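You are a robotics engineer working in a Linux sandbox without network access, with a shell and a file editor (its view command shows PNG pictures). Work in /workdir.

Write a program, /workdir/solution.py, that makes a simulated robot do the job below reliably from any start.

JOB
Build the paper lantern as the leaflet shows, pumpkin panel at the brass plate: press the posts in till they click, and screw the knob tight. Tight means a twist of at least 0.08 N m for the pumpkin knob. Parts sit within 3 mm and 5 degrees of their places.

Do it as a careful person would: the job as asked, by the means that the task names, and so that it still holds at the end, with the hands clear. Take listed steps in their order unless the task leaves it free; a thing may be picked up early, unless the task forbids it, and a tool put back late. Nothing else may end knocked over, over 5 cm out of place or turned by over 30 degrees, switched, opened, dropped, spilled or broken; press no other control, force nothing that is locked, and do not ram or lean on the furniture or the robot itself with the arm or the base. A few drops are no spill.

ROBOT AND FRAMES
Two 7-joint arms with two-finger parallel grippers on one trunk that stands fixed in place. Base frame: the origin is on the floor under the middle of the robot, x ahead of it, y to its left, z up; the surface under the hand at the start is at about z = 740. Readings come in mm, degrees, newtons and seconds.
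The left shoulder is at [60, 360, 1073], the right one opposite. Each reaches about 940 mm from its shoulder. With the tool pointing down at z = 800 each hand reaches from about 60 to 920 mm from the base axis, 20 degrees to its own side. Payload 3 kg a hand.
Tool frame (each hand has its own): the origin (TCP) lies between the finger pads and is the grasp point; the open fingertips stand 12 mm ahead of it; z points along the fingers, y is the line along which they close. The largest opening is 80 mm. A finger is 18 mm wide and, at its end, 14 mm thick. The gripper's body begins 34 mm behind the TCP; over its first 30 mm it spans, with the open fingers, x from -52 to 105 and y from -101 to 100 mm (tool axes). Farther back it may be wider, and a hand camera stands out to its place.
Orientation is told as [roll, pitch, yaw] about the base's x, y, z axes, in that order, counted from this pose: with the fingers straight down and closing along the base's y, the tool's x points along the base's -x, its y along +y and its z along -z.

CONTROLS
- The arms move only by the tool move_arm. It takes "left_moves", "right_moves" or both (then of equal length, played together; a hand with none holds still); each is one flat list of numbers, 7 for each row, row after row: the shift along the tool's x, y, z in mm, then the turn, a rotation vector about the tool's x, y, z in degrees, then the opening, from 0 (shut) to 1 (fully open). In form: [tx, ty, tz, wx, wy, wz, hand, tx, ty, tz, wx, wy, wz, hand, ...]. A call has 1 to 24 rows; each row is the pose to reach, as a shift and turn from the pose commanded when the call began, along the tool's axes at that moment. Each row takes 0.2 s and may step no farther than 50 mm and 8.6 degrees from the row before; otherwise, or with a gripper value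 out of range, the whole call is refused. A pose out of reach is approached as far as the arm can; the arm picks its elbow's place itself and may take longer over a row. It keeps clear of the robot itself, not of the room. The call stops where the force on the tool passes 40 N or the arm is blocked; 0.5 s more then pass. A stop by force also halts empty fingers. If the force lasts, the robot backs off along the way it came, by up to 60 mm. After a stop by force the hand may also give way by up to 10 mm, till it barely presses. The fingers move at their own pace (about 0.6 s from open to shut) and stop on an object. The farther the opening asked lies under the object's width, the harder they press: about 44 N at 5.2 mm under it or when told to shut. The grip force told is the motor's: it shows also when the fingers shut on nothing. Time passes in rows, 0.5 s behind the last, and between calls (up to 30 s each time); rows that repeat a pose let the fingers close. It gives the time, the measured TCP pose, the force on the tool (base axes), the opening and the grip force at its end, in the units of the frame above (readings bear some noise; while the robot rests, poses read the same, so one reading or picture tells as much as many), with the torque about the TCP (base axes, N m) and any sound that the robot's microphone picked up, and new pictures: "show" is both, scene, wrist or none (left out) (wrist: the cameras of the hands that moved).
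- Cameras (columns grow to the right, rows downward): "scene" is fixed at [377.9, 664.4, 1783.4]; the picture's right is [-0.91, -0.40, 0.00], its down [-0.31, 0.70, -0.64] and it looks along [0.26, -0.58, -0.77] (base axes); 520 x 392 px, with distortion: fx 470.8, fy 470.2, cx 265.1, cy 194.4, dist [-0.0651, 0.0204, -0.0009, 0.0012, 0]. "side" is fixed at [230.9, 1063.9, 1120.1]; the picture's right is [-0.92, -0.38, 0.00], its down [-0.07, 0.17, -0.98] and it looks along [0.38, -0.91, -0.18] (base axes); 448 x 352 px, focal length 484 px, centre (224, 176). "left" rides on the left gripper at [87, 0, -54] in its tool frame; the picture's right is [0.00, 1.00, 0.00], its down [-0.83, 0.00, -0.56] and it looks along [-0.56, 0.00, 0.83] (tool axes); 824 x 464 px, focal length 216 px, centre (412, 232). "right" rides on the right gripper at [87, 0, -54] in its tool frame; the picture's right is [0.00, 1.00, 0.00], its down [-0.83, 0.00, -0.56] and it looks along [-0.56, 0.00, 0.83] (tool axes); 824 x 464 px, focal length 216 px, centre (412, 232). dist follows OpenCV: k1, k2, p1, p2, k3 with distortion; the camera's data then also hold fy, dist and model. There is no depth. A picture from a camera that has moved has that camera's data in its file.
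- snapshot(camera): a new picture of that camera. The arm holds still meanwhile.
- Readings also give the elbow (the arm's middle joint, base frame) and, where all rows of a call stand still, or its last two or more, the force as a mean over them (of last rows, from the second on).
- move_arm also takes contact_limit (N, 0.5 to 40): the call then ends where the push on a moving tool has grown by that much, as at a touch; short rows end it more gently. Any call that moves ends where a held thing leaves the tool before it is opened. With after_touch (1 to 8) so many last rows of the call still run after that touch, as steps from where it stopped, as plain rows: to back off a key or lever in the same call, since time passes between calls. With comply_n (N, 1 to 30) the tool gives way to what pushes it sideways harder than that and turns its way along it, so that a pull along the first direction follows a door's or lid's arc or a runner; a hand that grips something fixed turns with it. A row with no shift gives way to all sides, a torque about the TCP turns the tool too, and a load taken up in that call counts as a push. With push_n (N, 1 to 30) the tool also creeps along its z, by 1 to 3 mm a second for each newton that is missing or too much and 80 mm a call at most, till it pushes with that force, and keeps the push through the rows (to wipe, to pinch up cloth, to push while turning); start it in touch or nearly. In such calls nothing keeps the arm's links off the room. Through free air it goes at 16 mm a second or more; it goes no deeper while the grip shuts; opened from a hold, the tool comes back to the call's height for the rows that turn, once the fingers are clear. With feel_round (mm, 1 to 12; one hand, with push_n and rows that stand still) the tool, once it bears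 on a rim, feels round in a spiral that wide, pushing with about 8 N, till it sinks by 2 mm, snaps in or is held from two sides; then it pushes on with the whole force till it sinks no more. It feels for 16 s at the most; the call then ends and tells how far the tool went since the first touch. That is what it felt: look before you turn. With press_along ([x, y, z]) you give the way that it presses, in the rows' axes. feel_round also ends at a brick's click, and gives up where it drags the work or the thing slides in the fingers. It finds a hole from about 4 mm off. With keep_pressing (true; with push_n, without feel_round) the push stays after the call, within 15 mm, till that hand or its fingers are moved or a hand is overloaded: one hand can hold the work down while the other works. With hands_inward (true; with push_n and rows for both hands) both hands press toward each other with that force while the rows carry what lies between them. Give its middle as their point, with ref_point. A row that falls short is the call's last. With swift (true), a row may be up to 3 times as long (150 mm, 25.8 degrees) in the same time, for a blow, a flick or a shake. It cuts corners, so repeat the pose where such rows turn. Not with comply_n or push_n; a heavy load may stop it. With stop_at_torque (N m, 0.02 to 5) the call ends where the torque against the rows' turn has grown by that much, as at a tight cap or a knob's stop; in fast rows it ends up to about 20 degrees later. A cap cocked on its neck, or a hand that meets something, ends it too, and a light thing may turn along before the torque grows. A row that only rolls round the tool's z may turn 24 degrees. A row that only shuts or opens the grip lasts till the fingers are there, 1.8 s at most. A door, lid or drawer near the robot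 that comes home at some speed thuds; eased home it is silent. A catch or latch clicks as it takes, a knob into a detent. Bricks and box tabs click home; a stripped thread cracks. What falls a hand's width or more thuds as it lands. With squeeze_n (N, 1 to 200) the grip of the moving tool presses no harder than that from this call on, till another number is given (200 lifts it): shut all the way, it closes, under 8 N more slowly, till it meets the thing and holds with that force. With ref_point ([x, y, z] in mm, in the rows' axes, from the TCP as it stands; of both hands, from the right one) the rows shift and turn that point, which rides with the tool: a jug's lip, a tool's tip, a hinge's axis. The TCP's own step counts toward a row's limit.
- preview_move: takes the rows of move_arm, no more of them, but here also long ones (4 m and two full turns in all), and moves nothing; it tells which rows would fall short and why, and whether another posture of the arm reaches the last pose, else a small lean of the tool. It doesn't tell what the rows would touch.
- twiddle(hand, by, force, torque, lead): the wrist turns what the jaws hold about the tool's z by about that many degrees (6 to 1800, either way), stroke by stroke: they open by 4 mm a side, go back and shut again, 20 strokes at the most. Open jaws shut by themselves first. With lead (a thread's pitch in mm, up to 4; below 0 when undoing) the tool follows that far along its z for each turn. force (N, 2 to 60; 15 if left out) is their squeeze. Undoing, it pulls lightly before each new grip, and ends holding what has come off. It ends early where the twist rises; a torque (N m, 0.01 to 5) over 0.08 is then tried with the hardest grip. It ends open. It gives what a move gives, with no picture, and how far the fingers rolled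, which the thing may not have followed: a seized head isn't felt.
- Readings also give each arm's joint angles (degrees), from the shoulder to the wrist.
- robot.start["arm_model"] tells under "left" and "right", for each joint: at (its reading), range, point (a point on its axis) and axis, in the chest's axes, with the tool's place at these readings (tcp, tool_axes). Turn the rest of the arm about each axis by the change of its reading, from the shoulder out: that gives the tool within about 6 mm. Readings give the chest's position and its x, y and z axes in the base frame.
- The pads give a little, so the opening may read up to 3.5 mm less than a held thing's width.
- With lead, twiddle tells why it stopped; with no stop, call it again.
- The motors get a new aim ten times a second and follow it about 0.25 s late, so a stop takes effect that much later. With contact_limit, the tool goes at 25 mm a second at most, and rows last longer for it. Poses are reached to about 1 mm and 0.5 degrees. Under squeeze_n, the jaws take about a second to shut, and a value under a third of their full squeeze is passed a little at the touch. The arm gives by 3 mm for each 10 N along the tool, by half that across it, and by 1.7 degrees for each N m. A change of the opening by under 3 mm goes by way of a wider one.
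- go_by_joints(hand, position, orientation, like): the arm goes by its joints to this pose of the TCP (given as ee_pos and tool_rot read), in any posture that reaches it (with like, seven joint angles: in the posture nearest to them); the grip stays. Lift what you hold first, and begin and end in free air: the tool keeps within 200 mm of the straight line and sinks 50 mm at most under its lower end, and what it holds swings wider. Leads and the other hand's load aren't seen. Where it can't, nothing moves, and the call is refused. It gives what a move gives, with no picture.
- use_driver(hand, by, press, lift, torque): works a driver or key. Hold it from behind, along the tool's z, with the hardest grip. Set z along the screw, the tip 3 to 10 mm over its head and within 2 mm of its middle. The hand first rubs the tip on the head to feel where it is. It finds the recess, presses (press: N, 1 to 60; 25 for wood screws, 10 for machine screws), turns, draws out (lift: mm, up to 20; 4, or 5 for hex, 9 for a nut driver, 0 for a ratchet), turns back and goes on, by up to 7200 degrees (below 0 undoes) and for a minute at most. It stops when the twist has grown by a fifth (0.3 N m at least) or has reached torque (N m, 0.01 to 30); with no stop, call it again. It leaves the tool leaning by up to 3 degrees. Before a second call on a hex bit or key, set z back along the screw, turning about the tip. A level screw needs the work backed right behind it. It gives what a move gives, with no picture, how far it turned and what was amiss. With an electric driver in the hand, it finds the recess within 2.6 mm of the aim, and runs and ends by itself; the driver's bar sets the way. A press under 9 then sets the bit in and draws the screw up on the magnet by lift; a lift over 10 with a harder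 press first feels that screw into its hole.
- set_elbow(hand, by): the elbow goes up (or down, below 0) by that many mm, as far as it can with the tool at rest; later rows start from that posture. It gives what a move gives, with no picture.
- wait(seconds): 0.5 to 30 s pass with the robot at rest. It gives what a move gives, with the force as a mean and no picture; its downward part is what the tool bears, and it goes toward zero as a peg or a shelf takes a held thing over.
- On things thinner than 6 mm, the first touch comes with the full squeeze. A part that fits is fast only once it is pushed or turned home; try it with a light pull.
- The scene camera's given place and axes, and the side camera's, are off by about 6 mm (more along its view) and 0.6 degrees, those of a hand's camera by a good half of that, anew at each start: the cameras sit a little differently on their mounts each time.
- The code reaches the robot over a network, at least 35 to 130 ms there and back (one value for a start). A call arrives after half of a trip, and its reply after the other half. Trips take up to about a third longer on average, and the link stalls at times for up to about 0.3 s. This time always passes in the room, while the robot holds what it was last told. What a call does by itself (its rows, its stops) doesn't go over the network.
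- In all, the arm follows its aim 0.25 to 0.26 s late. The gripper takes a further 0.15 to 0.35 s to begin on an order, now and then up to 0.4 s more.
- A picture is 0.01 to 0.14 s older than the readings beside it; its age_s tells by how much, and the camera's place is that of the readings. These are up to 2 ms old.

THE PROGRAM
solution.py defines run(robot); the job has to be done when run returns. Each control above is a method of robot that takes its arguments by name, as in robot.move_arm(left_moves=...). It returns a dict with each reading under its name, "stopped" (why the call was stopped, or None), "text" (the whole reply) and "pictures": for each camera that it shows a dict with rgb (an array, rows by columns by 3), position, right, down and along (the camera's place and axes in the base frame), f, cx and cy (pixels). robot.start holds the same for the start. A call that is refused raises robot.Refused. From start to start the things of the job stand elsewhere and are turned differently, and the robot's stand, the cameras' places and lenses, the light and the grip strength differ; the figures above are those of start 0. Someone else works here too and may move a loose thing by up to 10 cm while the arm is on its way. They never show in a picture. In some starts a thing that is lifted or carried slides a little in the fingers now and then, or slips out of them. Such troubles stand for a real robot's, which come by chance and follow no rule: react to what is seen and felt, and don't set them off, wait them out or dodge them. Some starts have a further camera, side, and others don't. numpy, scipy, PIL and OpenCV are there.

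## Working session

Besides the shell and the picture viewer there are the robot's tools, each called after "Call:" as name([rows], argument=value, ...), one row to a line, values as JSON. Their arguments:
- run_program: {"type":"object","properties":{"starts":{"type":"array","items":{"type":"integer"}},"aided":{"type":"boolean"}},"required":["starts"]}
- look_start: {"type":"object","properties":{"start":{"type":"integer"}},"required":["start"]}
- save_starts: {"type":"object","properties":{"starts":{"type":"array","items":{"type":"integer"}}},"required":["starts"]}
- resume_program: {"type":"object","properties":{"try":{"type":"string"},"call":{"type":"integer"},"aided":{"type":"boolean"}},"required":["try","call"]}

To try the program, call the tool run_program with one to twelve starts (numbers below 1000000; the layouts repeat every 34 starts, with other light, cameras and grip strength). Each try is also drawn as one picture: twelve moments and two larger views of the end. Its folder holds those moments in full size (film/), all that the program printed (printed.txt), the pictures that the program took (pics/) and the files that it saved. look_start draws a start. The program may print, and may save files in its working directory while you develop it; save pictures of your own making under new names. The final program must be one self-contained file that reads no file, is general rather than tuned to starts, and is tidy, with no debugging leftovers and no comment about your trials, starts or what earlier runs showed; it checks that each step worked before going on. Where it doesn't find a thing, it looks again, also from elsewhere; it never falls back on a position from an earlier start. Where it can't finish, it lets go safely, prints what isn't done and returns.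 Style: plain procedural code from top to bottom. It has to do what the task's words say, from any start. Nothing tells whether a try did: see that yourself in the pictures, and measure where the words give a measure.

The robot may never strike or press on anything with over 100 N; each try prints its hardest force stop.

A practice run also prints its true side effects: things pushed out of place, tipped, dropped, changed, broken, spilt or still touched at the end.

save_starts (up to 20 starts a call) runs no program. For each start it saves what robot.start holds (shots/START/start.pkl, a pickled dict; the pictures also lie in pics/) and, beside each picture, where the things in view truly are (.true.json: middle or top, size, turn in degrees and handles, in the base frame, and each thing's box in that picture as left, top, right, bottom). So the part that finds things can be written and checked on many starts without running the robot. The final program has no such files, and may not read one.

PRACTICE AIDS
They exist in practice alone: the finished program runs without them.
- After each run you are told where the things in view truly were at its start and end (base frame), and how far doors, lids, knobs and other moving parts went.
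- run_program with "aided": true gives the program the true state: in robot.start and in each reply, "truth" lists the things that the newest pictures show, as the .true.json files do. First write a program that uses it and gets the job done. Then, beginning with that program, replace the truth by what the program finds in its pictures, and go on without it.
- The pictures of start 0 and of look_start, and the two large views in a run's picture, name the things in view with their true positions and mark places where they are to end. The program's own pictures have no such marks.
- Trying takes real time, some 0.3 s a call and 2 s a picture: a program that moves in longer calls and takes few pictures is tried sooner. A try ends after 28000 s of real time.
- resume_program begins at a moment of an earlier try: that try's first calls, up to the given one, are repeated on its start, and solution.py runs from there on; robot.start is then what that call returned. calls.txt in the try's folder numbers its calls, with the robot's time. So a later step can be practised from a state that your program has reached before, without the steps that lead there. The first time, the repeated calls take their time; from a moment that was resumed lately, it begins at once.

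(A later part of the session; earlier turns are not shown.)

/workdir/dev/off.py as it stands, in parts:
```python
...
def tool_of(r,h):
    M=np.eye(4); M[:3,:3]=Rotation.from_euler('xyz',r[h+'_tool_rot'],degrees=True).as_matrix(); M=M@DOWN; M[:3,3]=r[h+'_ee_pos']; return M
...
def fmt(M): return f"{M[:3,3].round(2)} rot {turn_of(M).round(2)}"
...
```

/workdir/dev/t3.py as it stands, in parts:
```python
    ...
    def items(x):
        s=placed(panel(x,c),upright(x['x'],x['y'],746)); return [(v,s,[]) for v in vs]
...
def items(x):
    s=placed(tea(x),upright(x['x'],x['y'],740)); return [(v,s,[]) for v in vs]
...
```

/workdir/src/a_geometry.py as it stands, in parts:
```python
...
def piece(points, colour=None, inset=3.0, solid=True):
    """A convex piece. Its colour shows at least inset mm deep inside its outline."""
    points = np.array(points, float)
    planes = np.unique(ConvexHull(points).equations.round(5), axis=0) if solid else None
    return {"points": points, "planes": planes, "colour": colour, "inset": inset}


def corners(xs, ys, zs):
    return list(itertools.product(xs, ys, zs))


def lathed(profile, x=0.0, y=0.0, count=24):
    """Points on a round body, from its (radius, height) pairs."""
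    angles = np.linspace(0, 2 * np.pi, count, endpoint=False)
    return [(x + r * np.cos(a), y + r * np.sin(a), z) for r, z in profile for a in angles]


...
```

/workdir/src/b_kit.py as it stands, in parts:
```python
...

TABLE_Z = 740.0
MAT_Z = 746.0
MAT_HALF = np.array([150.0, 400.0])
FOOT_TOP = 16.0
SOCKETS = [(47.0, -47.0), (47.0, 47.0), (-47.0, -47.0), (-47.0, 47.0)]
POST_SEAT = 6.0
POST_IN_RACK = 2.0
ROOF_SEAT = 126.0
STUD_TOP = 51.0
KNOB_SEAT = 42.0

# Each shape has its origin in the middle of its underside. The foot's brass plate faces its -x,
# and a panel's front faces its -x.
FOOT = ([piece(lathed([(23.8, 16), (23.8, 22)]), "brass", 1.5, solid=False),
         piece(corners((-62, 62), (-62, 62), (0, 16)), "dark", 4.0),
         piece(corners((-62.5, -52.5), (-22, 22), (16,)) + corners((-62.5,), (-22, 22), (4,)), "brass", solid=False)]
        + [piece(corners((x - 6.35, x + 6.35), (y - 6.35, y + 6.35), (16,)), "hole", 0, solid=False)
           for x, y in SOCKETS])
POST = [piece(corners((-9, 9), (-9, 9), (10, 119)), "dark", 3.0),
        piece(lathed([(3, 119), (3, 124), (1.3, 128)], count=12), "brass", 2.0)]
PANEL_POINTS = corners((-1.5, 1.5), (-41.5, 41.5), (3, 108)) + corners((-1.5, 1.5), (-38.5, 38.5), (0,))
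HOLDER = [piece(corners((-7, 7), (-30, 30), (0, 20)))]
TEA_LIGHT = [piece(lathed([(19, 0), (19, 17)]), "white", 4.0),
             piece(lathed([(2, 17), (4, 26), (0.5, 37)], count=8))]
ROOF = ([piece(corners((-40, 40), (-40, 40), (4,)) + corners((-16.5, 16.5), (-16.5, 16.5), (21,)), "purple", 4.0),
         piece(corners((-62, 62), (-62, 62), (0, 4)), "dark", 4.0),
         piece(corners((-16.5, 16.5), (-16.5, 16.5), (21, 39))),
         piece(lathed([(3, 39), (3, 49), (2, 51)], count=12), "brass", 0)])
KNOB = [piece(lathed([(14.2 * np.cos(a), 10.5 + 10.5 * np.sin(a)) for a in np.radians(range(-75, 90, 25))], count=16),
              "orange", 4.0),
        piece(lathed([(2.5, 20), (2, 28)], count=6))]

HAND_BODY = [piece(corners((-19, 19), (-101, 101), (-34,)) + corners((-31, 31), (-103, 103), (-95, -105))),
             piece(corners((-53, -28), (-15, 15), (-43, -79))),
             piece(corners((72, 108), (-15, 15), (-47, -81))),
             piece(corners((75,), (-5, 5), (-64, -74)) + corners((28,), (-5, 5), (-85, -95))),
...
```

```bash
cd /workdir; cat dev/e4.py; echo ------; cat dev/e5.py; echo -----; cat dev/e9.py; echo ----; cat dev/t3.py; echo; cat mont.py dev/v.py; python tab.py
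```

```text
def T(yaw,tilt=0): return Rz(yaw)@Ry(-tilt)@R0
def footpose(h):
    c,yaw,_,_=truth('foot')[0]; return np.array([c[0],c[1],762.]),yaw+90
def run(robot):
    begin(robot)
    h='right'
    move(h,[760,-20,900],T(0,12))
    r=move(h,[790,-5,810],T(0,12),grip=60/80)
    r=move(h,[790,-5,770],step=3,contact_limit=3); brief('touch',r,h)
    p=pose(h)[0]
    r=move(h,p+[0,0,1],grip=0,hold=5,squeeze_n=30)
    r=move(h,p+[-95,20,1],step=8,free=False); brief('drag',r,h)
    r=move(h,grip=60/80,hold=3); brief('open',r,h)
    r=move(h,[680,-5,900],T(0)); snap(h,'foot'); print(truth('foot'))
    move(h,[600,-300,1000],T(0))
    F,fy=footpose(h)
    h='left'
    move(h,[600,240,1000],T(0),grip=0.5)
    for k,(y,(a,b)) in enumerate(zip((149,211,273,335),((1,-1),(1,1),(-1,-1),(-1,1)))):
        move(h,[690,y,920],T(0,8))
        r=move(h,[690,y,851],step=10)
        r=move(h,grip=0,hold=4,squeeze_n=60); brief('grip',r,h); snap(h,f'pg{k}')
        r=move(h,[690,y,880],step=5)
        hole=F+Rz(fy)@[47*a,47*b,0]
        move(h,[690,y,1000])
        move(h,hole+[0,0,238],T(fy,8))
        move(h,hole+[0,0,110],step=20); snap(h,f'over{k}')
        r=move(h,hole+[0,0,85],step=2,contact_limit=12); brief('down',r,h); print(truth('post'))
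        r=move(h,grip=0.5,hold=3); brief('open',r,h)
        move(h,hole+[0,0,170]); snap(h,f'after{k}'); print(truth('foot'))
    move(h,[600,300,1000],T(0))
    h='right'; F,fy=footpose(h)
    move(h,[578,15,1000],T(0),grip=55/80); move(h,[578,15,860]); snap(h,'tea0')
    r=move(h,[578,15,760],step=10); brief('at',r,h)
    r=move(h,grip=0,hold=5,squeeze_n=30); brief('grip',r,h); snap(h,'tea1')
    move(h,[578,15,930]); move(h,F+[0,0,168],T(fy)); snap(h,'tea2'); print(truth('tea'))
    r=move(h,F+[0,0,10],step=5,contact_limit=4); brief('down',r,h); snap(h,'tea3'); snap('scene','tea3s');snap('side','tea3t'); print(truth('tea'))
    r=move(h,grip=48/80,hold=3); brief('open',r,h)
    r=move(h,F+[0,0,170],step=10); snap(h,'tea4'); print(truth('tea'),truth('foot'))
    move(h,[600,-300,1000],T(0))
    for name,h,y,yaw,turn,tilt,off in (('acorn','right',-175,90,-90,12,0),('leaf','left',295,-90,180,0,0),('bat','right',-305,-90,90,0,0),('pumpkin l','left',165,-90,0,25,28)):
        F,fy=footpose(h)
        R=T(yaw,tilt); o=Rz(yaw)@[-off,0,0]
        move(h,[760,y,950],R,grip=25/80)
        move(h,np.array([845,y,885])+o); snap(h,name[:4]+'0')
        r=move(h,np.array([845,y,843])+o,step=8); brief('at',r,h)
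        r=move(h,grip=0,hold=5,squeeze_n=60); brief('grip',r,h); snap(h,name[:4]+'1')
        move(h,np.array([845,y,875])+o,step=8); print(truth(name))
        move(h,np.array([780,y,990])+o)
        if turn==180: move(h,[700,200,1000],T(0))
        s=F+Rz(fy+turn)@[-47,0,0]+Rz(fy+turn)@o
        r=move(h,s+[0,0,228],T(yaw+turn+fy,tilt)); brief('over',r,h)
        r=move(h,s+[0,0,212]); snap(h,name[:4]+'2'); print(truth(name))
        r=move(h,s+[0,0,93],step=5,contact_limit=4); brief('down',r,h); snap(h,name[:4]+'3');print(truth(name))
        r=move(h,grip=16/80,hold=3); brief('open',r,h)
        r=move(h,s+[0,0,170],step=15); snap(h,name[:4]+'4'); print(truth(name),truth('foot'))
        move(h,[600,300 if h=='left' else -300,1000],T(0))
    h='right'; F,fy=footpose(h)
    move(h,[734,-306,900],T(-30),grip=55/80); snap(h,'roof0')
    r=move(h,[734,-306,781],step=10); brief('at',r,h)
    r=move(h,grip=0,hold=5,squeeze_n=60); brief('grip',r,h); snap(h,'roof1')
    move(h,[734,-306,950]); move(h,F+[0,0,188],T(fy)); move(h,F+[0,0,160]); snap(h,'roof2'); print(truth('roof'))
    r=move(h,F+[0,0,130],step=2,contact_limit=6); brief('down',r,h); snap(h,'roof3'); print(truth('roof'))
    r=move(h,grip=55/80,hold=3); brief('open',r,h)
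    r=move(h,F+[0,0,230],step=15); snap(h,'roof4'); print(truth('roof'),truth('foot'))
------
def run(robot):
    begin(robot)
    h='right'; snap(h,'s'); F,fy=footpose(h)
    move(h,[734,-306,950],T(-30),grip=55/80); move(h,[734,-306,860]); snap(h,'roof0')
    r=move(h,[734,-306,781],step=10); brief('at',r,h)
    r=move(h,grip=0,hold=5,squeeze_n=60); brief('grip',r,h); snap(h,'roof1')
    move(h,[734,-306,950]); move(h,F+[0,0,188],T(fy)); move(h,F+[0,0,160]); snap(h,'roof2'); print(truth('roof'))
    r=move(h,F+[0,0,130],step=2,contact_limit=6); brief('down',r,h); snap(h,'roof3'); print(truth('roof'))
    r=move(h,grip=55/80,hold=3); brief('open',r,h)
    r=move(h,F+[0,0,210],step=15); snap(h,'roof4'); print(truth('roof'),truth('foot'))
    K=np.array([710,-111,761.])
    move(h,K+[0,0,210],T(90),grip=50/80); move(h,K+[0,0,60],step=20); snap(h,'knob0')
    r=move(h,K,step=10); brief('at',r,h)
    r=move(h,grip=0,hold=5,squeeze_n=30); brief('grip',r,h); snap(h,'knob1'); print(truth('knob'))
    c=np.array(truth('roof')[0][0]); c[2]=0
    move(h,K+[0,0,200],step=20); r=move(h,c+[0,0,960],T(90)); r=move(h,c+[0,0,945]); snap(h,'knob2'); brief('over',r,h); print(truth('knob'))
    r=move(h,c+[0,0,925],step=2,contact_limit=3); brief('down',r,h); snap(h,'knob3'); print(truth('knob'))
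    for k in range(8):
        rows=[]
        for i in range(1,4): rows+=[0,0,0,0,0,i*7.0,0]
        r=note(robot.move_arm(right_moves=rows,push_n=4)); brief('turn',r,h); print(truth('knob'),truth('foot'))
    for k in range(8):
        r=note(robot.twiddle(hand=h,by=360,force=20,torque=0.12,lead=1.25)); brief('tw',r,h); snap(h,f'tw{k}'); print(truth('knob'),truth('foot'),truth('roof'))
        print({k:v for k,v in r.items() if not k.startswith(('left','right','chest','text','pictures','truth'))})
-----
def run(robot):
    begin(robot)
    h='right'; l='left'
    r=move(l,[560,400,1050],T(-90,20),grip=1.0)
    r=move(l,[560,230,1040],T(-90,56)); brief('l',r,l)
    for k,yaw in enumerate((0,45,90,135,180,-90)):
        if yaw==-90: move(h,R=T(45))
        r=move(h,[560,40,920],T(yaw),grip=55/80); brief('r',r,h); snap(l,f'hand{k}')
    r=move(h,R=T(90),grip=0,hold=4);snap(l,'hand6')
    r=move(l,[560,230,920],T(-90,30)); brief('l',r,l);
    for k,yaw in enumerate((0,90,180)):
        r=move(h,[560,40,920],T(yaw),grip=55/80); brief('r',r,h); snap(l,f'under{k}')
----
from off import *
mounts.update(pickle.load(open('/tmp/mounts1.pkl','rb')))
CONTRAST['wood']=(1.0,-0.6,-0.2)
ims=[]
def panel(x,c):
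    return [piece(corners((-x['t'], x['t']), (-x['w'], x['w']), (x['c'], x['h'])) + corners((-x['t'], x['t']), (x['c2']-x['w'], x['w']-x['c2']), (0,)),c),
            piece(corners((-x['hx'],x['hx']),(-x['hy'],x['hy']),(0,x['hz'])),'wood' if x.get('wood') else None)]
P=dict(t=1.5,w=41.5,c=3,c2=3,h=108,hx=7,hy=30,hz=20)
vl=[L(f'003_start0/panel{k}','left') for k in range(2)]+[L(f'004_start0/cal_left{k}','left') for k in (0,2,3,4)]+[L('006_start0/leaf0','left')]
vr=[L(f'004_start0/cal_right{k}','right') for k in (0,1,3,4)]+[L('003_start0/'+n,'right') for n in ('knob0','roof0')]
for c,y,vs in (('orange',165,vl),('green',295,vl),('red',-175,vr),('purple',-305,vr)):
    def items(x):
        s=placed(panel(x,c),upright(x['x'],x['y'],746)); return [(v,s,[]) for v in vs]
    x=dict(P,x=845,y=y); x=fitdims(items,x,['t','w','c','c2','h','x','y'])
    x['wood']=1
    ims+=[overlay(v,s,sc=440) for v,s,_ in items(x)[:2]]
def tea(x): return [piece(lathed([(x['r'], 0), (x['r'], x['h'])],count=32), "white", 4.0),piece(lathed([(2, 17), (4, 26), (0.5, 37)], count=8))]
vs=[L('003_start0/tea0','right'),L('003_start0/tea1','right'),L('006_start0/tea0','right'),L('006_start0/tea1','right'),L('004_start0/cal_right1','right')]
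def items(x):
    s=placed(tea(x),upright(x['x'],x['y'],740)); return [(v,s,[]) for v in vs]
x=dict(r=19,h=17,x=578,y=15); x=fitdims(items,x,list(x)); ims+=[overlay(v,s,sc=440) for v,s,_ in items(x)[:4]]
def knob(x): return [piece(lathed([(x['r']*np.cos(a), x['z']+x['h']*np.sin(a)) for a in np.radians(range(-75, 90, 15))], count=20),"orange", 4.0),piece(lathed([(2.5, 20), (2, 28)], count=6))]
vs=[L('003_start0/knob0','right'),L('003_start0/knob1','right'),L('007_start0/knob0','right'),L('007_start0/knob1','right'),L('004_start0/cal_right4','right'),L('004_start0/cal_right3','right')]
def items(x):
    s=placed(knob(x),upright(x['x'],x['y'],746)); return [(v,s,[]) for v in vs]
x=dict(r=14.2,h=10.5,z=10.5,x=710,y=-111); x=fitdims(items,x,list(x)); ims+=[overlay(v,s,sc=440) for v,s,_ in items(x)[:4]]
def roof(x): return [piece(corners((-x['p'], x['p']), (-x['p'], x['p']), (x['zp'],)), "purple", 4.0,solid=False),
         piece(corners((-x['w'], x['w']), (-x['w'], x['w']), (0, x['t'])), "dark", 4.0),
         piece(corners((-x['b'], x['b']), (-x['b'], x['b']), (x['b0'], x['b1'])),'dark'),
         piece(lathed([(x['r'], x['b1']), (x['r'], 49), (2, x['top'])], count=12), "brass", 0)]
vs=[L('003_start0/roof0','right'),L('003_start0/roof1','right'),L('007_start0/roof0','right'),L('007_start0/roof1','right'),L('003_start0/knob0','right')]
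def items(x):
    s=placed(roof(x),upright(x['x'],x['y'],746,x['a'])); return [(v,s,[]) for v in vs]
x=dict(p=40,zp=4,w=62,t=4,b=16.5,b0=21,b1=39,r=3,top=51,x=734,y=-306,a=-30); x=fitdims(items,x,list(x)); ims+=[overlay(v,s,sc=440) for v,s,_ in items(x)[:4]]
show(ims,4)

import pickle,numpy as np,cv2,sys
from PIL import Image
def mont(ims,cols):
    h=max(i.shape[0] for i in ims);w=max(i.shape[1] for i in ims)
    rows=(len(ims)+cols-1)//cols
    o=np.zeros((rows*h,cols*w,3),np.uint8)
    for k,i in enumerate(ims):
        o[k//cols*h:k//cols*h+i.shape[0],k%cols*w:k%cols*w+i.shape[1]]=i
    return o
if __name__=='__main__':
    ims=[]
    for i in range(12):
        s=pickle.load(open(f'shots/{i}/start.pkl','rb'))
        im=s['pictures']['scene']['rgb'].copy()
        cv2.putText(im,str(i),(5,25),0,0.8,(255,0,0),2)
        ims.append(im)
    Image.fromarray(mont(ims,4)).save('/tmp/m.png')
    s=pickle.load(open(f'shots/0/start.pkl','rb'))
    Image.fromarray(cv2.resize(s['pictures']['scene']['rgb'][50:380,20:380],None,fx=4,fy=4,interpolation=cv2.INTER_CUBIC)).save('/tmp/a.png')
import pickle,sys,numpy as np,cv2
sys.path.insert(0,'/workdir')
from mont import mont
from PIL import Image
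# usage: v.py dir out cols scale [crop x0,y0,x1,y1] names...
d,out,cols,sc=sys.argv[1:5]; names=sys.argv[5:]
crop=None
if ',' in names[0]: crop=list(map(int,names.pop(0).split(',')))
ims=[]
for n in names:
    im=pickle.load(open(f'{d}/{n}.pkl','rb'))['rgb']
    if crop: im=im[crop[1]:crop[3],crop[0]:crop[2]]
    im=cv2.resize(im,None,fx=float(sc),fy=float(sc),interpolation=cv2.INTER_CUBIC)
    cv2.putText(im,n,(5,20),0,0.7,(255,0,0),2)
    ims.append(im)
Image.fromarray(mont(ims,int(cols))).save(out)
== 0 L [369.4, 644.1, 1048.0] [0.0, 0.0, 0.0] R [617.0, -266.1, 987.9] [0.0, 0.0, 0.0] ['scene', 'right', 'left', 'side'] [0.1, -0.1, 1073.0] [ 377.9  664.4 1783.4]
   acorn 845,-175,800 y-90 | bat 845,-305,800 y-90 | tea light 578,15,759 y50 | post 690,149,812 y-90 | post 690,211,812 y-90 | post 690,273,812 y-90 | post 690,335,812 y-90 | foot 790,-5,757 y-90 | board 760,-5,754 y-90 | roof 734,-306,771 y150 | leaf 845,295,800 y-90 | pumpkin knob 710,-111,760 y-132 | pumpkin 845,165,800 y-90
== 1 L [555.2, 246.6, 1000.9] [0.0, 0.0, 0.0] R [538.5, -251.8, 1068.1] [0.0, 0.0, 0.0] ['scene', 'right', 'left', 'side'] [-0.1, 0.1, 1073.0] [1056.6 -458.5 1622.7]
   acorn 795,-125,800 y-90 | bat 795,-255,800 y-90 | tea light 638,-48,764 y-21 | post 640,199,812 y-90 | post 640,261,812 y-90 | post 640,323,812 y-90 | post 640,385,812 y-90 | foot 740,45,757 y-90 | board 710,45,754 y-90 | roof 645,-333,771 y-8 | leaf 795,345,800 y-90 | pumpkin knob 664,-152,760 y140 | pumpkin 795,215,800 y-90
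== 2 L [646.9, 168.5, 988.1] [0.0, 0.0, 0.0] R [617.1, -327.9, 1015.5] [0.0, 0.0, 0.0] ['scene', 'right', 'left', 'side'] [0.0, 0.1, 1073.0] [ -77.3   -3.6 1515.3]
   acorn 795,-175,800 y-90 | bat 795,-305,800 y-90 | tea light 691,-411,763 y38 | post 640,149,812 y-90 | post 640,211,812 y-90 | post 640,273,812 y-90 | post 640,335,812 y-90 | foot 740,-5,757 y-90 | board 710,-5,754 y-90 | roof 645,-295,771 y-90 | leaf 795,295,800 y-90 | pumpkin knob 668,-192,760 y120 | pumpkin 795,165,800 y-90
== 3 L [660.5, 162.5, 1084.8] [0.0, 0.0, 0.0] R [565.3, -402.0, 1046.2] [0.0, 0.0, 0.0] ['scene', 'right', 'left', 'side'] [-0.0, -0.0, 1073.1] [ 245.7  561.  1388.9]
   acorn 795,-275,800 y-90 | bat 795,-405,800 y-90 | tea light 572,-99,764 y91 | post 640,49,812 y-90 | post 640,111,812 y-90 | post 640,173,812 y-90 | post 640,235,812 y-90 | foot 740,-105,757 y-90 | board 710,-105,754 y-90 | roof 686,-497,771 y155 | leaf 795,195,800 y-90 | pumpkin knob 674,-293,760 y-80 | pumpkin 795,65,800 y-90
== 4 L [524.2, 216.4, 1024.2] [0.0, 0.0, 0.0] R [480.2, -261.8, 1009.8] [0.0, 0.0, 0.0] ['scene', 'right', 'left', 'side'] [0.0, 0.1, 1073.2] [1135.7 -521.4 1539.3]
   acorn 795,-175,800 y-90 | bat 795,-305,800 y-90 | tea light 852,-327,764 y-69 | post 640,149,812 y-90 | post 640,211,812 y-90 | post 640,273,812 y-90 | post 640,335,812 y-90 | foot 740,-5,757 y-90 | board 710,-5,754 y-90 | roof 683,-347,771 y-127 | leaf 795,295,800 y-90 | pumpkin knob 743,-168,760 y70 | pumpkin 795,165,800 y-90
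== 5 L [401.2, 605.0, 997.9] [0.0, 0.0, 0.0] R [494.7, -315.6, 989.9] [0.0, 0.0, 0.0] ['scene', 'right', 'left', 'side'] [-0.1, 0.0, 1072.9] [ 278.7  778.5 1604.4]
   acorn 845,-225,800 y-90 | bat 845,-355,800 y-90 | tea light 589,-216,759 y-116 | post 690,99,812 y-90 | post 690,161,812 y-90 | post 690,223,812 y-90 | post 690,285,812 y-90 | roof 728,-450,771 y-74 | leaf 845,245,800 y-90 | pumpkin knob 805,-263,760 y45 | pumpkin 845,115,800 y-90
== 6 L [652.7, 136.1, 1074.1] [0.0, 0.0, 0.0] R [565.2, -412.5, 1075.6] [0.0, 0.0, 0.0] ['scene', 'right', 'left', 'side'] [0.0, 0.0, 1073.0] [1124.6 -585.9 1536.5]
   acorn 795,-275,800 y-90 | bat 795,-405,800 y-90 | tea light 634,-142,764 y179 | post 640,49,812 y-90 | post 640,111,812 y-90 | post 640,173,812 y-90 | post 640,235,812 y-90 | foot 740,-105,757 y-90 | leaflet 994,-4,873 y-91 | board 710,-105,754 y-90 | roof 699,-424,771 y-171 | leaf 795,195,800 y-90 | pumpkin knob 743,-202,760 y99 | pumpkin 795,65,800 y-90
== 7 L [604.7, 191.1, 1059.0] [0.0, 0.0, 0.0] R [588.1, -350.6, 1065.5] [0.0, 0.0, 0.0] ['scene', 'right', 'left', 'side'] [-0.0, -0.0, 1073.0] [ 985.3  528.3 1547.4]
   acorn 795,-175,800 y-90 | bat 795,-305,800 y-90 | tea light 585,-113,764 y-45 | post 640,149,812 y-90 | post 640,211,812 y-90 | post 640,273,812 y-90 | post 640,335,812 y-90 | foot 740,-5,757 y-90 | board 710,-5,754 y-90 | roof 673,-375,771 y28 | leaf 795,295,800 y-90 | pumpkin knob 733,-153,760 y165 | pumpkin 795,165,800 y-90
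== 8 L [594.0, 187.6, 1033.1] [0.0, 0.0, 0.0] R [471.1, -225.1, 1055.8] [0.0, 0.0, -0.1] ['scene', 'right', 'left', 'side'] [-0.1, -0.1, 1073.1] [ 971.4  634.6 1447.9]
   acorn 845,-175,800 y-90 | bat 845,-305,800 y-90 | tea light 681,-32,764 y-56 | post 690,149,812 y-90 | post 690,211,812 y-90 | post 690,273,812 y-90 | post 690,335,812 y-90 | foot 790,-5,757 y-90 | board 760,-5,754 y-90 | roof 663,-211,771 y-81 | leaf 845,295,800 y-90 | pumpkin knob 812,-210,760 y77 | pumpkin 845,165,800 y-90
== 9 L [618.3, 184.3, 1052.3] [0.0, 0.0, 0.0] R [512.6, -314.0, 1093.2] [0.0, 0.0, 0.0] ['scene', 'right', 'left', 'side'] [-0.2, -0.0, 1072.8] [ 900.8  579.1 1354.5]
   acorn 795,-275,800 y-90 | bat 795,-405,800 y-90 | tea light 585,-139,764 y82 | post 640,49,812 y-90 | post 640,111,812 y-90 | post 640,173,812 y-90 | post 640,235,812 y-90 | foot 740,-105,757 y-90 | board 710,-105,754 y-90 | roof 604,-459,771 y102 | leaf 795,195,800 y-90 | pumpkin knob 691,-297,760 y10 | pumpkin 795,65,800 y-90
== 10 L [560.8, 187.3, 1045.4] [0.0, 0.0, 0.0] R [557.8, -309.6, 1046.0] [0.0, 0.0, 0.0] ['scene', 'right', 'left', 'side'] [-0.0, -0.1, 1073.0] [ 923.5  593.6 1548.7]
   acorn 795,-175,800 y-90 | bat 795,-305,800 y-90 | tea light 743,-138,764 y-21 | post 640,149,812 y-90 | post 640,211,812 y-90 | post 640,273,812 y-90 | post 640,335,812 y-90 | foot 740,-5,757 y-90 | board 710,-5,754 y-90 | roof 694,-365,771 y-165 | leaf 795,295,800 y-90 | pumpkin knob 666,-137,760 y135 | pumpkin 795,165,800 y-90
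== 11 L [606.0, 241.8, 1092.3] [0.0, 0.0, -0.1] R [588.2, -332.5, 1013.3] [0.0, 0.0, 0.0] ['scene', 'right', 'left', 'side'] [0.0, 0.1, 1073.0] [  27.9 1199.2 1940.6]
   acorn 795,-125,800 y-90 | bat 795,-255,800 y-90 | tea light 767,-347,764 y67 | post 640,199,812 y-90 | post 640,261,812 y-90 | post 640,323,812 y-90 | post 640,385,812 y-90 | foot 740,45,757 y-90 | board 710,45,754 y-90 | roof 697,-217,771 y95 | leaf 795,345,800 y-90 | pumpkin knob 682,-88,760 y-77 | pumpkin 795,215,800 y-90
== 12 L [624.7, 156.1, 1050.5] [0.0, 0.0, 0.0] R [637.4, -278.4, 1063.2] [0.0, 0.0, 0.0] ['scene', 'right', 'left', 'side'] [0.0, -0.0, 1073.2] [1062.3  458.6 1468.4]
   acorn 845,-225,800 y-90 | bat 845,-355,800 y-90 | tea light 570,-115,759 y160 | post 690,99,812 y-90 | post 690,161,812 y-90 | post 690,223,812 y-90 | post 690,285,812 y-90 | foot 790,-55,757 y-90 | board 760,-55,754 y-90 | roof 731,-324,771 y-94 | leaf 845,245,800 y-90 | pumpkin knob 713,-160,760 y-40 | pumpkin 845,115,800 y-90
== 13 L [587.8, 160.3, 1036.6] [0.0, 0.0, 0.0] R [500.3, -261.1, 990.8] [0.0, 0.0, 0.0] ['scene', 'right', 'left', 'side'] [0.2, -0.1, 1073.1] [ 868.7  400.3 1620.5]
   acorn 845,-275,800 y-90 | bat 845,-405,800 y-90 | tea light 585,-62,759 y-127 | post 690,49,812 y-90 | post 690,111,812 y-90 | post 690,173,812 y-90 | post 690,235,812 y-90 | foot 790,-105,757 y-90 | board 760,-105,754 y-90 | roof 627,-411,771 y93 | leaf 845,195,800 y-90 | pumpkin knob 711,-246,760 y-13 | pumpkin 845,65,800 y-90
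== 14 L [512.2, 215.3, 1042.6] [0.0, 0.0, 0.0] R [558.1, -259.3, 1012.4] [0.0, 0.0, -0.1] ['scene', 'right', 'left', 'side'] [0.0, 0.1, 1073.2] [ 777.4  544.9 1613. ]
   acorn 795,-175,800 y-90 | bat 795,-305,800 y-90 | tea light 854,-129,764 y18 | post 640,149,812 y-90 | post 640,211,812 y-90 | post 640,273,812 y-90 | post 640,335,812 y-90 | foot 740,-5,757 y-90 | board 710,-5,754 y-90 | roof 589,-219,771 y-88 | leaf 795,295,800 y-90 | pumpkin knob 757,-231,760 y76 | pumpkin 795,165,800 y-90
== 15 L [406.1, 597.7, 1009.5] [0.0, 0.0, 0.0] R [561.6, -407.3, 1058.7] [0.0, 0.0, 0.0] ['scene', 'right', 'left', 'side'] [-0.1, -0.0, 1073.1] [ 300.9  729.7 1639.6]
   acorn 795,-225,800 y-90 | bat 795,-355,800 y-90 | tea light 550,-363,762 y-170 | post 640,99,812 y-90 | post 640,161,812 y-90 | post 640,223,812 y-90 | post 640,285,812 y-90 | roof 691,-348,771 y97 | leaf 795,245,800 y-90 | pumpkin knob 697,-177,760 y104 | pumpkin 795,115,800 y-90
== 16 L [551.4, 295.8, 1073.5] [0.0, 0.0, -0.1] R [485.8, -194.7, 1022.8] [0.0, 0.0, 0.0] ['scene', 'right', 'left', 'side'] [-0.1, -0.0, 1073.0] [ 782.7  553.5 1555.6]
   acorn 845,-175,800 y-90 | bat 845,-305,800 y-90 | tea light 613,36,764 y60 | post 690,149,812 y-90 | post 690,211,812 y-90 | post 690,273,812 y-90 | post 690,335,812 y-90 | foot 790,-5,757 y-90 | board 760,-5,754 y-90 | roof 737,-309,771 y-153 | leaf 845,295,800 y-90 | pumpkin knob 764,-111,760 y-20 | pumpkin 845,165,800 y-90
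== 17 L [507.1, 142.8, 1057.5] [0.0, 0.0, 0.0] R [559.9, -328.0, 1058.3] [0.0, 0.0, 0.0] ['scene', 'right', 'left', 'side'] [0.1, 0.2, 1073.0] [1193.5 -545.7 1528.8]
   acorn 795,-225,800 y-90 | bat 795,-355,800 y-90 | tea light 643,-104,764 y-88 | post 640,99,812 y-90 | post 640,161,812 y-90 | post 640,223,812 y-90 | post 640,285,812 y-90 | foot 740,-55,757 y-90 | board 710,-55,754 y-90 | roof 622,-420,771 y-65 | leaf 795,245,800 y-90 | pumpkin knob 693,-186,760 y-105 | pumpkin 795,115,800 y-90
== 18 L [584.3, 123.3, 1076.4] [0.0, 0.0, 0.0] R [459.9, -306.6, 1039.5] [0.0, 0.0, 0.0] ['scene', 'right', 'left', 'side'] [0.1, 0.0, 1072.9] [1169.8 -556.9 1455.8]
   acorn 795,-275,800 y-90 | bat 795,-405,800 y-90 | tea light 577,-49,764 y152 | post 640,49,812 y-90 | post 640,111,812 y-90 | post 640,173,812 y-90 | post 640,235,812 y-90 | foot 740,-105,757 y-90 | board 710,-105,754 y-90 | roof 672,-415,771 y-38 | leaf 795,195,800 y-90 | pumpkin knob 696,-275,760 y-112 | pumpkin 795,65,800 y-90
== 19 L [632.5, 269.2, 1026.2] [0.0, 0.0, 0.0] R [611.5, -266.1, 1089.4] [0.0, 0.0, 0.0] ['scene', 'right', 'left', 'side'] [0.1, -0.1, 1072.8] [1137.4  229.5 1558.9]
   acorn 795,-175,800 y-90 | bat 795,-305,800 y-90 | tea light 539,150,759 y42 | post 640,149,812 y-90 | post 640,211,812 y-90 | post 640,273,812 y-90 | post 640,335,812 y-90 | foot 740,-5,757 y-90 | board 710,-5,754 y-90 | roof 653,-319,771 y26 | leaf 795,295,800 y-90 | pumpkin knob 756,-118,760 y164 | pumpkin 795,165,800 y-90
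== 20 L [632.6, 207.9, 1049.3] [0.0, 0.0, 0.0] R [448.9, -260.9, 1030.7] [0.0, 0.0, 0.0] ['scene', 'right', 'left', 'side'] [-0.0, 0.0, 1073.0] [ 261.4  593.  1485.6]
   acorn 795,-175,800 y-90 | bat 795,-305,800 y-90 | tea light 588,-189,764 y-179 | post 640,149,812 y-90 | post 640,211,812 y-90 | post 640,273,812 y-90 | post 640,335,812 y-90 | foot 740,-5,757 y-90 | board 710,-5,754 y-90 | roof 655,-370,771 y175 | leaf 795,295,800 y-90 | pumpkin knob 764,-260,760 y178 | pumpkin 795,165,800 y-90
== 21 L [575.1, 143.9, 1028.7] [0.0, 0.0, 0.0] R [598.7, -335.7, 1057.5] [0.0, 0.0, 0.0] ['scene', 'right', 'left', 'side'] [-0.1, -0.2, 1072.9] [1183.9 -439.5 1618.2]
   acorn 795,-225,800 y-90 | bat 795,-355,800 y-90 | tea light 641,-47,764 y-166 | post 640,99,812 y-90 | post 640,161,812 y-90 | post 640,223,812 y-90 | post 640,285,812 y-90 | foot 740,-55,757 y-90 | board 710,-55,754 y-90 | roof 621,-431,771 y7 | leaf 795,245,800 y-90 | pumpkin knob 691,-250,760 y162 | pumpkin 795,115,800 y-90
== 22 L [423.8, 569.6, 1044.8] [0.0, 0.0, 0.0] R [457.6, -357.6, 1023.8] [0.0, 0.0, 0.0] ['scene', 'right', 'left', 'side'] [0.2, 0.1, 1073.1] [ 257.6  545.5 1746.6]
   acorn 795,-275,800 y-90 | bat 795,-405,800 y-90 | tea light 858,-475,764 y-123 | post 640,49,812 y-90 | post 640,111,812 y-90 | post 640,173,812 y-90 | post 640,235,812 y-90 | roof 664,-426,771 y175 | leaf 795,195,800 y-90 | pumpkin knob 738,-292,760 y171 | pumpkin 795,65,800 y-90
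== 23 L [540.2, 192.5, 1015.9] [0.0, 0.0, 0.0] R [493.2, -310.5, 1026.2] [0.0, 0.0, 0.0] ['scene', 'right', 'left', 'side'] [-0.1, -0.1, 1072.9] [ 650.2  644.3 1548.1]
   acorn 795,-175,800 y-90 | bat 795,-305,800 y-90 | tea light 857,-277,764 y180 | post 640,149,812 y-90 | post 640,211,812 y-90 | post 640,273,812 y-90 | post 640,335,812 y-90 | foot 740,-5,757 y-90 | board 710,-5,754 y-90 | roof 686,-279,771 y165 | leaf 795,295,800 y-90 | pumpkin knob 665,-149,760 y17 | pumpkin 795,165,800 y-90
== 24 L [597.6, 179.8, 1083.5] [0.0, 0.0, 0.0] R [513.0, -221.9, 1077.2] [0.0, 0.0, 0.0] ['scene', 'right', 'left', 'side'] [0.3, 0.1, 1072.9] [1171.9 -366.6 1574.8]
   acorn 795,-175,800 y-90 | bat 795,-305,800 y-90 | tea light 733,-150,764 y86 | post 640,149,812 y-90 | post 640,211,812 y-90 | post 640,273,812 y-90 | post 640,335,812 y-90 | foot 740,-5,757 y-90 | board 710,-5,754 y-90 | roof 627,-334,771 y103 | leaf 795,295,800 y-90 | pumpkin knob 737,-258,760 y-133 | pumpkin 795,165,800 y-90
== 25 L [652.5, 202.8, 1032.3] [0.0, 0.0, 0.0] R [259.3, -594.4, 1060.1] [0.0, 0.0, 0.0] ['scene', 'right', 'left', 'side'] [0.0, 0.0, 1072.9] [1056.1  547.9 1513. ]
   acorn 845,-225,800 y-90 | bat 845,-355,800 y-90 | tea light 602,-168,763 y53 | post 690,99,812 y-90 | post 690,161,812 y-90 | post 690,223,812 y-90 | post 690,285,812 y-90 | foot 790,-55,757 y-90 | board 760,-55,754 y-90 | roof 694,-427,771 y-61 | leaf 845,245,800 y-90 | pumpkin knob 797,-258,760 y-46 | pumpkin 845,115,800 y-90
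== 26 L [391.8, 617.0, 1057.6] [0.0, 0.0, 0.0] R [555.8, -288.4, 1031.0] [0.0, 0.0, 0.0] ['scene', 'right', 'left', 'side'] [0.0, -0.1, 1073.0] [ 648.7 1307.1 1620. ]
   acorn 845,-225,800 y-90 | bat 845,-355,800 y-90 | tea light 625,-6,764 y62 | post 690,99,812 y-90 | post 690,161,812 y-90 | post 690,223,812 y-90 | post 690,285,812 y-90 | foot 790,-55,757 y-90 | board 760,-55,754 y-90 | roof 651,-407,771 y-167 | leaf 845,245,800 y-90 | pumpkin knob 778,-287,760 y138 | pumpkin 845,115,800 y-90
== 27 L [464.8, 719.1, 994.0] [0.1, -0.1, 0.0] R [539.7, -187.1, 1043.7] [0.0, 0.0, 0.0] ['scene', 'right', 'left', 'side'] [-0.0, 0.0, 1073.0] [ -77.3   -6.8 1515.6]
   acorn 845,-175,800 y-90 | bat 845,-305,800 y-90 | tea light 591,54,761 y13 | post 690,149,812 y-90 | post 690,211,812 y-90 | post 690,273,812 y-90 | post 690,335,812 y-90 | foot 790,-5,757 y-90 | board 760,-5,754 y-90 | roof 724,-365,771 y124 | leaf 845,295,800 y-90 | pumpkin knob 722,-242,760 y2 | pumpkin 845,165,800 y-90
== 28 L [366.4, 646.9, 1008.7] [0.0, 0.0, 0.0] R [546.3, -210.2, 1071.4] [0.0, 0.0, -0.1] ['scene', 'right', 'left', 'side'] [0.0, -0.0, 1072.9] [ 227.9 1118.  1817.5]
   acorn 845,-175,800 y-90 | bat 845,-305,800 y-90 | tea light 593,56,762 y-167 | post 690,149,812 y-90 | post 690,211,812 y-90 | post 690,273,812 y-90 | post 690,335,812 y-90 | foot 790,-5,757 y-90 | board 760,-5,754 y-90 | roof 699,-365,771 y81 | leaf 845,295,800 y-90 | pumpkin knob 745,-102,760 y-56 | pumpkin 845,165,800 y-90
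== 29 L [486.5, 190.2, 1068.4] [0.0, 0.0, 0.0] R [571.6, -386.9, 1069.0] [0.0, 0.0, 0.0] ['scene', 'right', 'left', 'side'] [-0.1, -0.0, 1073.0] [ 446.   683.  1343.9]
   acorn 795,-225,800 y-90 | bat 795,-355,800 y-90 | tea light 553,-193,763 y-15 | post 640,99,812 y-90 | post 640,161,812 y-90 | post 640,223,812 y-90 | post 640,285,812 y-90 | roof 619,-336,771 y-84 | leaf 795,245,800 y-90 | pumpkin knob 745,-221,760 y143 | pumpkin 795,115,800 y-90
== 30 L [509.5, 224.6, 1062.2] [0.0, 0.0, 0.0] R [488.3, -208.8, 1023.1] [0.0, 0.0, 0.0] ['scene', 'right', 'left', 'side'] [0.1, 0.0, 1073.0] [1099.9 -242.8 1624.7]
   acorn 795,-175,800 y-90 | bat 795,-305,800 y-90 | tea light 563,-39,764 y38 | post 640,149,812 y-90 | post 640,211,812 y-90 | post 640,273,812 y-90 | post 640,335,812 y-90 | foot 740,-5,757 y-90 | board 710,-5,754 y-90 | roof 633,-320,771 y16 | leaf 795,295,800 y-90 | pumpkin knob 667,-106,760 y142 | pumpkin 795,165,800 y-90
== 31 L [608.9, 207.4, 1045.2] [0.0, 0.0, 0.0] R [517.4, -299.9, 1069.0] [0.0, 0.0, 0.0] ['scene', 'right', 'left', 'side'] [-0.0, -0.0, 1073.0] [ 769.4  433.  1631.1]
   acorn 845,-275,800 y-90 | bat 845,-405,800 y-90 | tea light 736,-211,764 y14 | post 690,49,812 y-90 | post 690,111,812 y-90 | post 690,173,812 y-90 | post 690,235,812 y-90 | roof 685,-465,771 y69 | leaf 845,195,800 y-90 | pumpkin knob 809,-246,760 y162 | pumpkin 845,65,800 y-90
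== 32 L [602.3, 147.7, 1057.4] [0.0, 0.0, 0.0] R [596.4, -357.7, 998.5] [0.0, 0.0, 0.0] ['scene', 'right', 'left', 'side'] [-0.1, -0.0, 1072.8] [  70.3  808.1 1641.8]
   acorn 795,-175,800 y-90 | bat 795,-305,800 y-90 | tea light 581,-176,764 y61 | post 640,149,812 y-90 | post 640,211,812 y-90 | post 640,273,812 y-90 | post 640,335,812 y-90 | foot 740,-5,757 y-90 | board 710,-5,754 y-90 | roof 690,-371,771 y3 | leaf 795,295,800 y-90 | pumpkin knob 734,-202,760 y0 | pumpkin 795,165,800 y-90
== 33 L [416.9, 581.4, 1075.9] [0.0, 0.0, 0.0] R [447.0, -274.2, 1049.9] [0.0, 0.0, 0.0] ['scene', 'right', 'left', 'side'] [0.1, 0.0, 1073.1] [ 414.3  813.  1595.7]
   acorn 795,-275,800 y-90 | bat 795,-405,800 y-90 | tea light 689,-264,764 y179 | post 640,49,812 y-90 | post 640,111,812 y-90 | post 640,173,812 y-90 | post 640,235,812 y-90 | foot 740,-105,757 y-90 | board 710,-105,754 y-90 | roof 577,-325,771 y-176 | leaf 795,195,800 y-90 | pumpkin knob 739,-291,760 y-166 | pumpkin 795,65,800 y-90
```

View /workdir/start0/pics/000_scene.png

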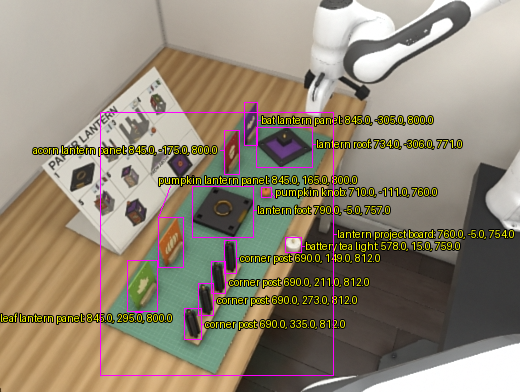

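```bash
cd /workdir; ls runs/012_start0 runs/007_start0 runs/006_start0; cat shots/0/pics/*scene*.true.json | head -c 5000; ls shots/0 shots/0/pics
```

```text
runs/006_start0:
acor0.pkl
acor1.pkl
acor2.pkl
acor3.pkl
acor4.pkl
after0.pkl
after1.pkl
after2.pkl
after3.pkl
bat0.pkl
bat1.pkl
bat2.pkl
bat3.pkl
bat4.pkl
calls.txt
film
film.png
foot.pkl
leaf0.pkl
leaf1.pkl
leaf2.pkl
leaf3.pkl
leaf4.pkl
over0.pkl
over1.pkl
over2.pkl
over3.pkl
pg0.pkl
pg1.pkl
pg2.pkl
pg3.pkl
pics
printed.txt
pump0.pkl
pump1.pkl
pump2.pkl
pump3.pkl
pump4.pkl
roof0.pkl
roof1.pkl
roof2.pkl
roof3.pkl
roof4.pkl
solution.py
tea0.pkl
tea1.pkl
tea2.pkl
tea3.pkl
tea3s.pkl
tea3t.pkl
tea4.pkl

runs/007_start0:
calls.txt
film
film.png
knob0.pkl
knob1.pkl
knob2.pkl
knob3.pkl
pics
printed.txt
roof0.pkl
roof1.pkl
roof2.pkl
roof3.pkl
roof4.pkl
s.pkl
solution.py
tw0.pkl
tw1.pkl
tw2.pkl
tw3.pkl
tw4.pkl
tw5.pkl
tw6.pkl
tw7.pkl

runs/012_start0:
calls.txt
film
film.png
hand0.pkl
hand1.pkl
hand2.pkl
hand3.pkl
hand4.pkl
hand5.pkl
hand6.pkl
pics
printed.txt
solution.py
under0.pkl
under1.pkl
under2.pkl
{"time_s": 0.0, "things": [{"name": "battery tea light", "centre": [578.0, 15.0, 759.0], "size": [38.0, 38.0, 37.0], "yaw": 50.0, "tilt": 0, "foot_top_z": [740.0, 777.0], "box": [285, 237, 301, 252]}, {"name": "pumpkin lantern panel", "centre": [845.0, 165.0, 800.0], "size": [83.0, 3.0, 108.0], "yaw": -90.0, "tilt": 0, "foot_top_z": [746.0, 854.0], "box": [158, 217, 183, 267]}, {"name": "bat lantern panel", "centre": [845.0, -305.0, 800.0], "size": [83.0, 3.0, 108.0], "yaw": -90.0, "tilt": 0, "foot_top_z": [746.0, 854.0], "box": [244, 102, 257, 145]}, {"name": "leaf lantern panel", "centre": [845.0, 295.0, 800.0], "size": [83.0, 3.0, 108.0], "yaw": -90.0, "tilt": 0, "foot_top_z": [746.0, 854.0], "box": [127, 260, 157, 311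]}, {"name": "acorn lantern panel", "centre": [845.0, -175.0, 800.0], "size": [83.0, 3.0, 108.0], "yaw": -90.0, "tilt": 0, "foot_top_z": [746.0, 854.0], "box": [224, 130, 239, 174]}, {"name": "lantern roof", "centre": [734.0, -306.0, 771.0], "size": [124.0, 124.0, 51.0], "yaw": 150.0, "tilt": 0, "foot_top_z": [746.0, 797.0], "box": [256, 127, 312, 167]}, {"name": "corner post", "centre": [690.0, 335.0, 812.0], "size": [18.0, 18.0, 128.0], "yaw": -90.0, "tilt": 0, "foot_top_z": [748.0, 876.0], "box": [184, 308, 201, 339]}, {"name": "corner post", "centre": [690.0, 273.0, 812.0], "size": [18.0, 18.0, 128.0], "yaw": -90.0, "tilt": 0, "foot_top_z": [748.0, 876.0], "box": [198, 283, 213, 315]}, {"name": "corner post", "centre": [690.0, 211.0, 812.0], "size": [18.0, 18.0, 128.0], "yaw": -90.0, "tilt": 0, "foot_top_z": [748.0, 876.0], "box": [211, 261, 225, 293]}, {"name": "corner post", "centre": [690.0, 149.0, 812.0], "size": [18.0, 18.0, 128.0], "yaw": -90.0, "tilt": 0, "foot_top_z": [748.0, 876.0], "box": [224, 240, 236, 273]}, {"name": "pumpkin knob", "centre": [710.0, -111.0, 760.0], "size": [29.0, 29.0, 28.0], "yaw": -132.0, "tilt": 0, "foot_top_z": [746.0, 774.0], "box": [261, 187, 271, 197]}, {"name": "lantern foot", "centre": [790.0, -5.0, 757.0], "size": [124.0, 124.0, 22.0], "yaw": -90.0, "tilt": 0, "foot_top_z": [746.0, 768.0], "box": [192, 186, 253, 237]}, {"name": "lantern project board", "centre": [760.0, -5.0, 754.0], "size": [800.0, 300.0, 28.0], "yaw": -90.0, "tilt": 0, "foot_top_z": [740.0, 768.0], "box": [100, 112, 333, 375]}]}shots/0:
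pics
start.pkl

shots/0/pics:
000_left.json
000_left.png
000_left.true.json
000_right.json
000_right.png
000_right.true.json
000_scene.json
000_scene.png
000_scene.true.json
000_side.json
000_side.png
000_side.true.json
```

```bash
cd /workdir; python - <<'E'
import re
s=open('src/b_kit.py').read()
a=s.index('TABLE_Z'); b=s.index('HAND_BODY =')
new='''TABLE_Z = 740.0
MAT_Z = 746.0
MAT_HALF = np.array([150.0, 400.0])
FOOT_TOP = 16.0
SOCKETS = [(47.0, -47.0), (47.0, 47.0), (-47.0, -47.0), (-47.0, 47.0)]
POST_SEAT = 6.0
POST_IN_RACK = 2.0
ROOF_SEAT = 126.0
STUD_TOP = 51.0
KNOB_SEAT = 42.0

# Each shape has its origin in the middle of its underside. The foot's brass plate faces its -x,
# and a panel's front faces its -x.
FOOT = ([piece(lathed([(24.4, 21.9)]), "brass", 1.5, solid=False),
         piece(corners((-62, 62), (-62, 62), (0, 16)), "dark", 4.0),
         piece(corners((-62.7, -52.7), (-22.1, 22.1), (16,)), "brass", solid=False)]
        + [piece(corners((x - 6.3, x + 6.3), (y - 6.3, y + 6.3), (16,)), "hole", 0, solid=False)
           for x, y in SOCKETS])
POST = [piece(corners((-8.85, 8.85), (-8.85, 8.85), (10, 118.5)), "dark", 3.0),
        piece(lathed([(2.75, 118.5), (2.75, 125), (1.5, 127.3)], count=12), "brass", 2.0)]
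PANEL_POINTS = corners((-1.5, 1.5), (-41.2, 41.2), (3, 108.1)) + corners((-1.5, 1.5), (-37.3, 37.3), (0,))
HOLDER = [piece(corners((-8.5, 8.5), (-30, 30), (0, 20)))]
RACK = [piece(corners((-15, 15), (-31, 31), (-2, 10)))]
TEA_LIGHT = [piece(lathed([(18.95, 0), (18.95, 17.8)]), "white", 4.0),
             piece(lathed([(2, 17.8), (4, 26), (0.5, 37)], count=8))]
ROOF = [piece(corners((-40, 40), (-40, 40), (5.5,)), "purple", 4.0, solid=False),
        piece(corners((-61.7, 61.7), (-61.7, 61.7), (0, 5)), "dark", 4.0),
        piece(corners((-38, 38), (-38, 38), (5,)) + corners((-16.5, 16.5), (-16.5, 16.5), (21,))),
        piece(corners((-16.5, 16.5), (-16.5, 16.5), (21, 42))),
        piece(lathed([(2.9, 42), (2.9, 49), (2, 51.2)], count=12), "brass", 0)]
KNOB = [piece(lathed([(14.7 * np.cos(a), 11.3 + 14 * np.sin(a)) for a in np.radians(range(-54, 55, 18))], count=16),
              "orange", 4.0),
        piece(lathed([(2.5, 22), (2, 28)], count=6))]

'''
open('src/b_kit.py','w').write(s[:a]+new+s[b:])
E
cd dev; python - <<'E'
from off import *
import json,glob
for n,h in (('006_start0/tea0','right'),('006_start0/over1','left'),('006_start0/pump2','left'),('007_start0/knob2','right')):
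    p=pickle.load(open(f'/workdir/runs/{n}.pkl','rb')); r=p['reading']
    C=np.eye(4);C[:3,:3]=np.c_[p['right'],p['down'],p['along']];C[:3,3]=p['position']
    print({k:v for k,v in p.items() if k not in('rgb','truth','reading')}); print(fmt(inverse(CAMERA_MOUNT)@inverse(tool_of(r,h))@C))
print(r['text']); print(r.keys())
for i in range(34):
    for f in glob.glob(f'/workdir/shots/{i}/pics/*.true.json'):
        t=[t for t in json.load(open(f))['things'] if 'leaflet' in t['name']]
        if t: print(i,t[0]);break
E
grep -n -i -E "heard|>>" ../runs/006_start0/printed.txt | head -30
```

```text
{'position': array([493.9,  18.5, 913.1]), 'right': array([0.01, 1.  , 0.  ]), 'down': array([ 0.83, -0.01,  0.56]), 'along': array([ 0.56,  0.  , -0.83]), 'f': 216.3, 'cx': 412.0, 'cy': 232.0, 'age_s': 0.101}
[ 1.48 -0.06 -0.09] rot [-0.02 -0.01  0.09]
{'position': array([649.6,  64.7, 913. ]), 'right': array([0., 1., 0.]), 'down': array([ 0.74, -0.  ,  0.67]), 'along': array([ 0.67, -0.  , -0.74]), 'f': 216.3, 'cx': 412.0, 'cy': 232.0, 'age_s': 0.108}
[-0.02  0.69  0.98] rot [-0.02 -0.02  0.07]
{'position': array([581. , -38.1, 985.6]), 'right': array([ 1.  ,  0.03, -0.  ]), 'down': array([ 0.02, -0.52,  0.86]), 'along': array([ 0.03, -0.86, -0.52]), 'f': 216.3, 'cx': 412.0, 'cy': 232.0, 'age_s': 0.104}
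[0.45 0.39 0.66] rot [ 0.09 -0.08  0.1 ]
{'position': array([693.9, -69.5, 998.8]), 'right': array([-1.,  0., -0.]), 'down': array([-0.  ,  0.83,  0.56]), 'along': array([ 0.  ,  0.56, -0.83]), 'f': 216.3, 'cx': 412.0, 'cy': 232.0, 'age_s': 0.108}
[0.4  1.52 0.43] rot [ 0.01 -0.13  0.02]
time_s: 157.3
left_ee_pos: [601.7, 298.8, 1002.0]
left_tool_rot: [0.2, -0.2, -0.2]
left_ft_force: [0.2, 0.7, -0.2]
left_ft_torque: [0.04, 0.01, 0.0]
left_width: 39.7
left_finger_force: 0.1
left_joint angles: [-23.3, 4.6, 30.1, 124.4, -3.2, 51.5, 8.6]
left_elbow: [165.9, 360.9, 1382.5]
right_ee_pos: [694.4, 16.0, 944.3]
right_tool_rot: [-0.1, 0.0, 90.0]
right_ft_force: [0.2, -0.6, -0.7]
right_ft_torque: [-0.04, 0.01, -0.02]
right_width: 27.7
right_finger_force: 26.0
right_joint angles: [15.3, 43.3, 21.7, 75.9, -16.6, 63.7, -51.1]
right_elbow: [316.4, -261.7, 1248.9]
right joints allow a turn about the tool's z of: [180.0, -170.0]
chest position: [0.2, -0.1, 1073.0]
chest axes: [[1.0, 0.0, -0.0001], [0.0, 1.0, 0.0], [0.0001, 0.0, 1.0]]
stops so far: 1, the hardest at 40 N
dict_keys(['stopped', 'text', 'time_s', 'left_ee_pos', 'left_tool_rot', 'left_ft_force', 'left_ft_torque', 'left_width', 'left_finger_force', 'left_joint angles', 'left_elbow', 'right_ee_pos', 'right_tool_rot', 'right_ft_force', 'right_ft_torque', 'right_width', 'right_finger_force', 'right_joint angles', 'right_elbow', "right joints allow a turn about the tool's z of", 'chest position', 'chest axes', 'stops so far', 'truth'])
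6 {'name': 'lantern leaflet', 'centre': [994.0, -4.0, 873.0], 'size': [420.0, 193.0, 265.0], 'yaw': -91.0, 'tilt': 0, 'foot_top_z': [740.0, 1005.0], 'box': [21, 103, 170, 265]}
7:      >> heard: snap
13:      >> heard: snap
19:      >> heard: snap
25:      >> heard: snap
51:      >> left hand out of reach, approached as far as the arm can: row 11 (row 11: the arm would meet the other arm; short by 4.0 mm and 1.0 degrees)
54:      >> left hand out of reach, approached as far as the arm can: row 1 (row 1: the arm would meet the other arm; short by 41.0 mm and 0.0 degrees)
57:      >> left hand out of reach, approached as far as the arm can: row 1 (row 1: the arm would meet the other arm; short by 5.0 mm and 0.0 degrees)
62:      >> left hand out of reach, approached as far as the arm can: row 1 (row 1: the arm would meet the other arm; short by 14.0 mm and 0.0 degrees)
```

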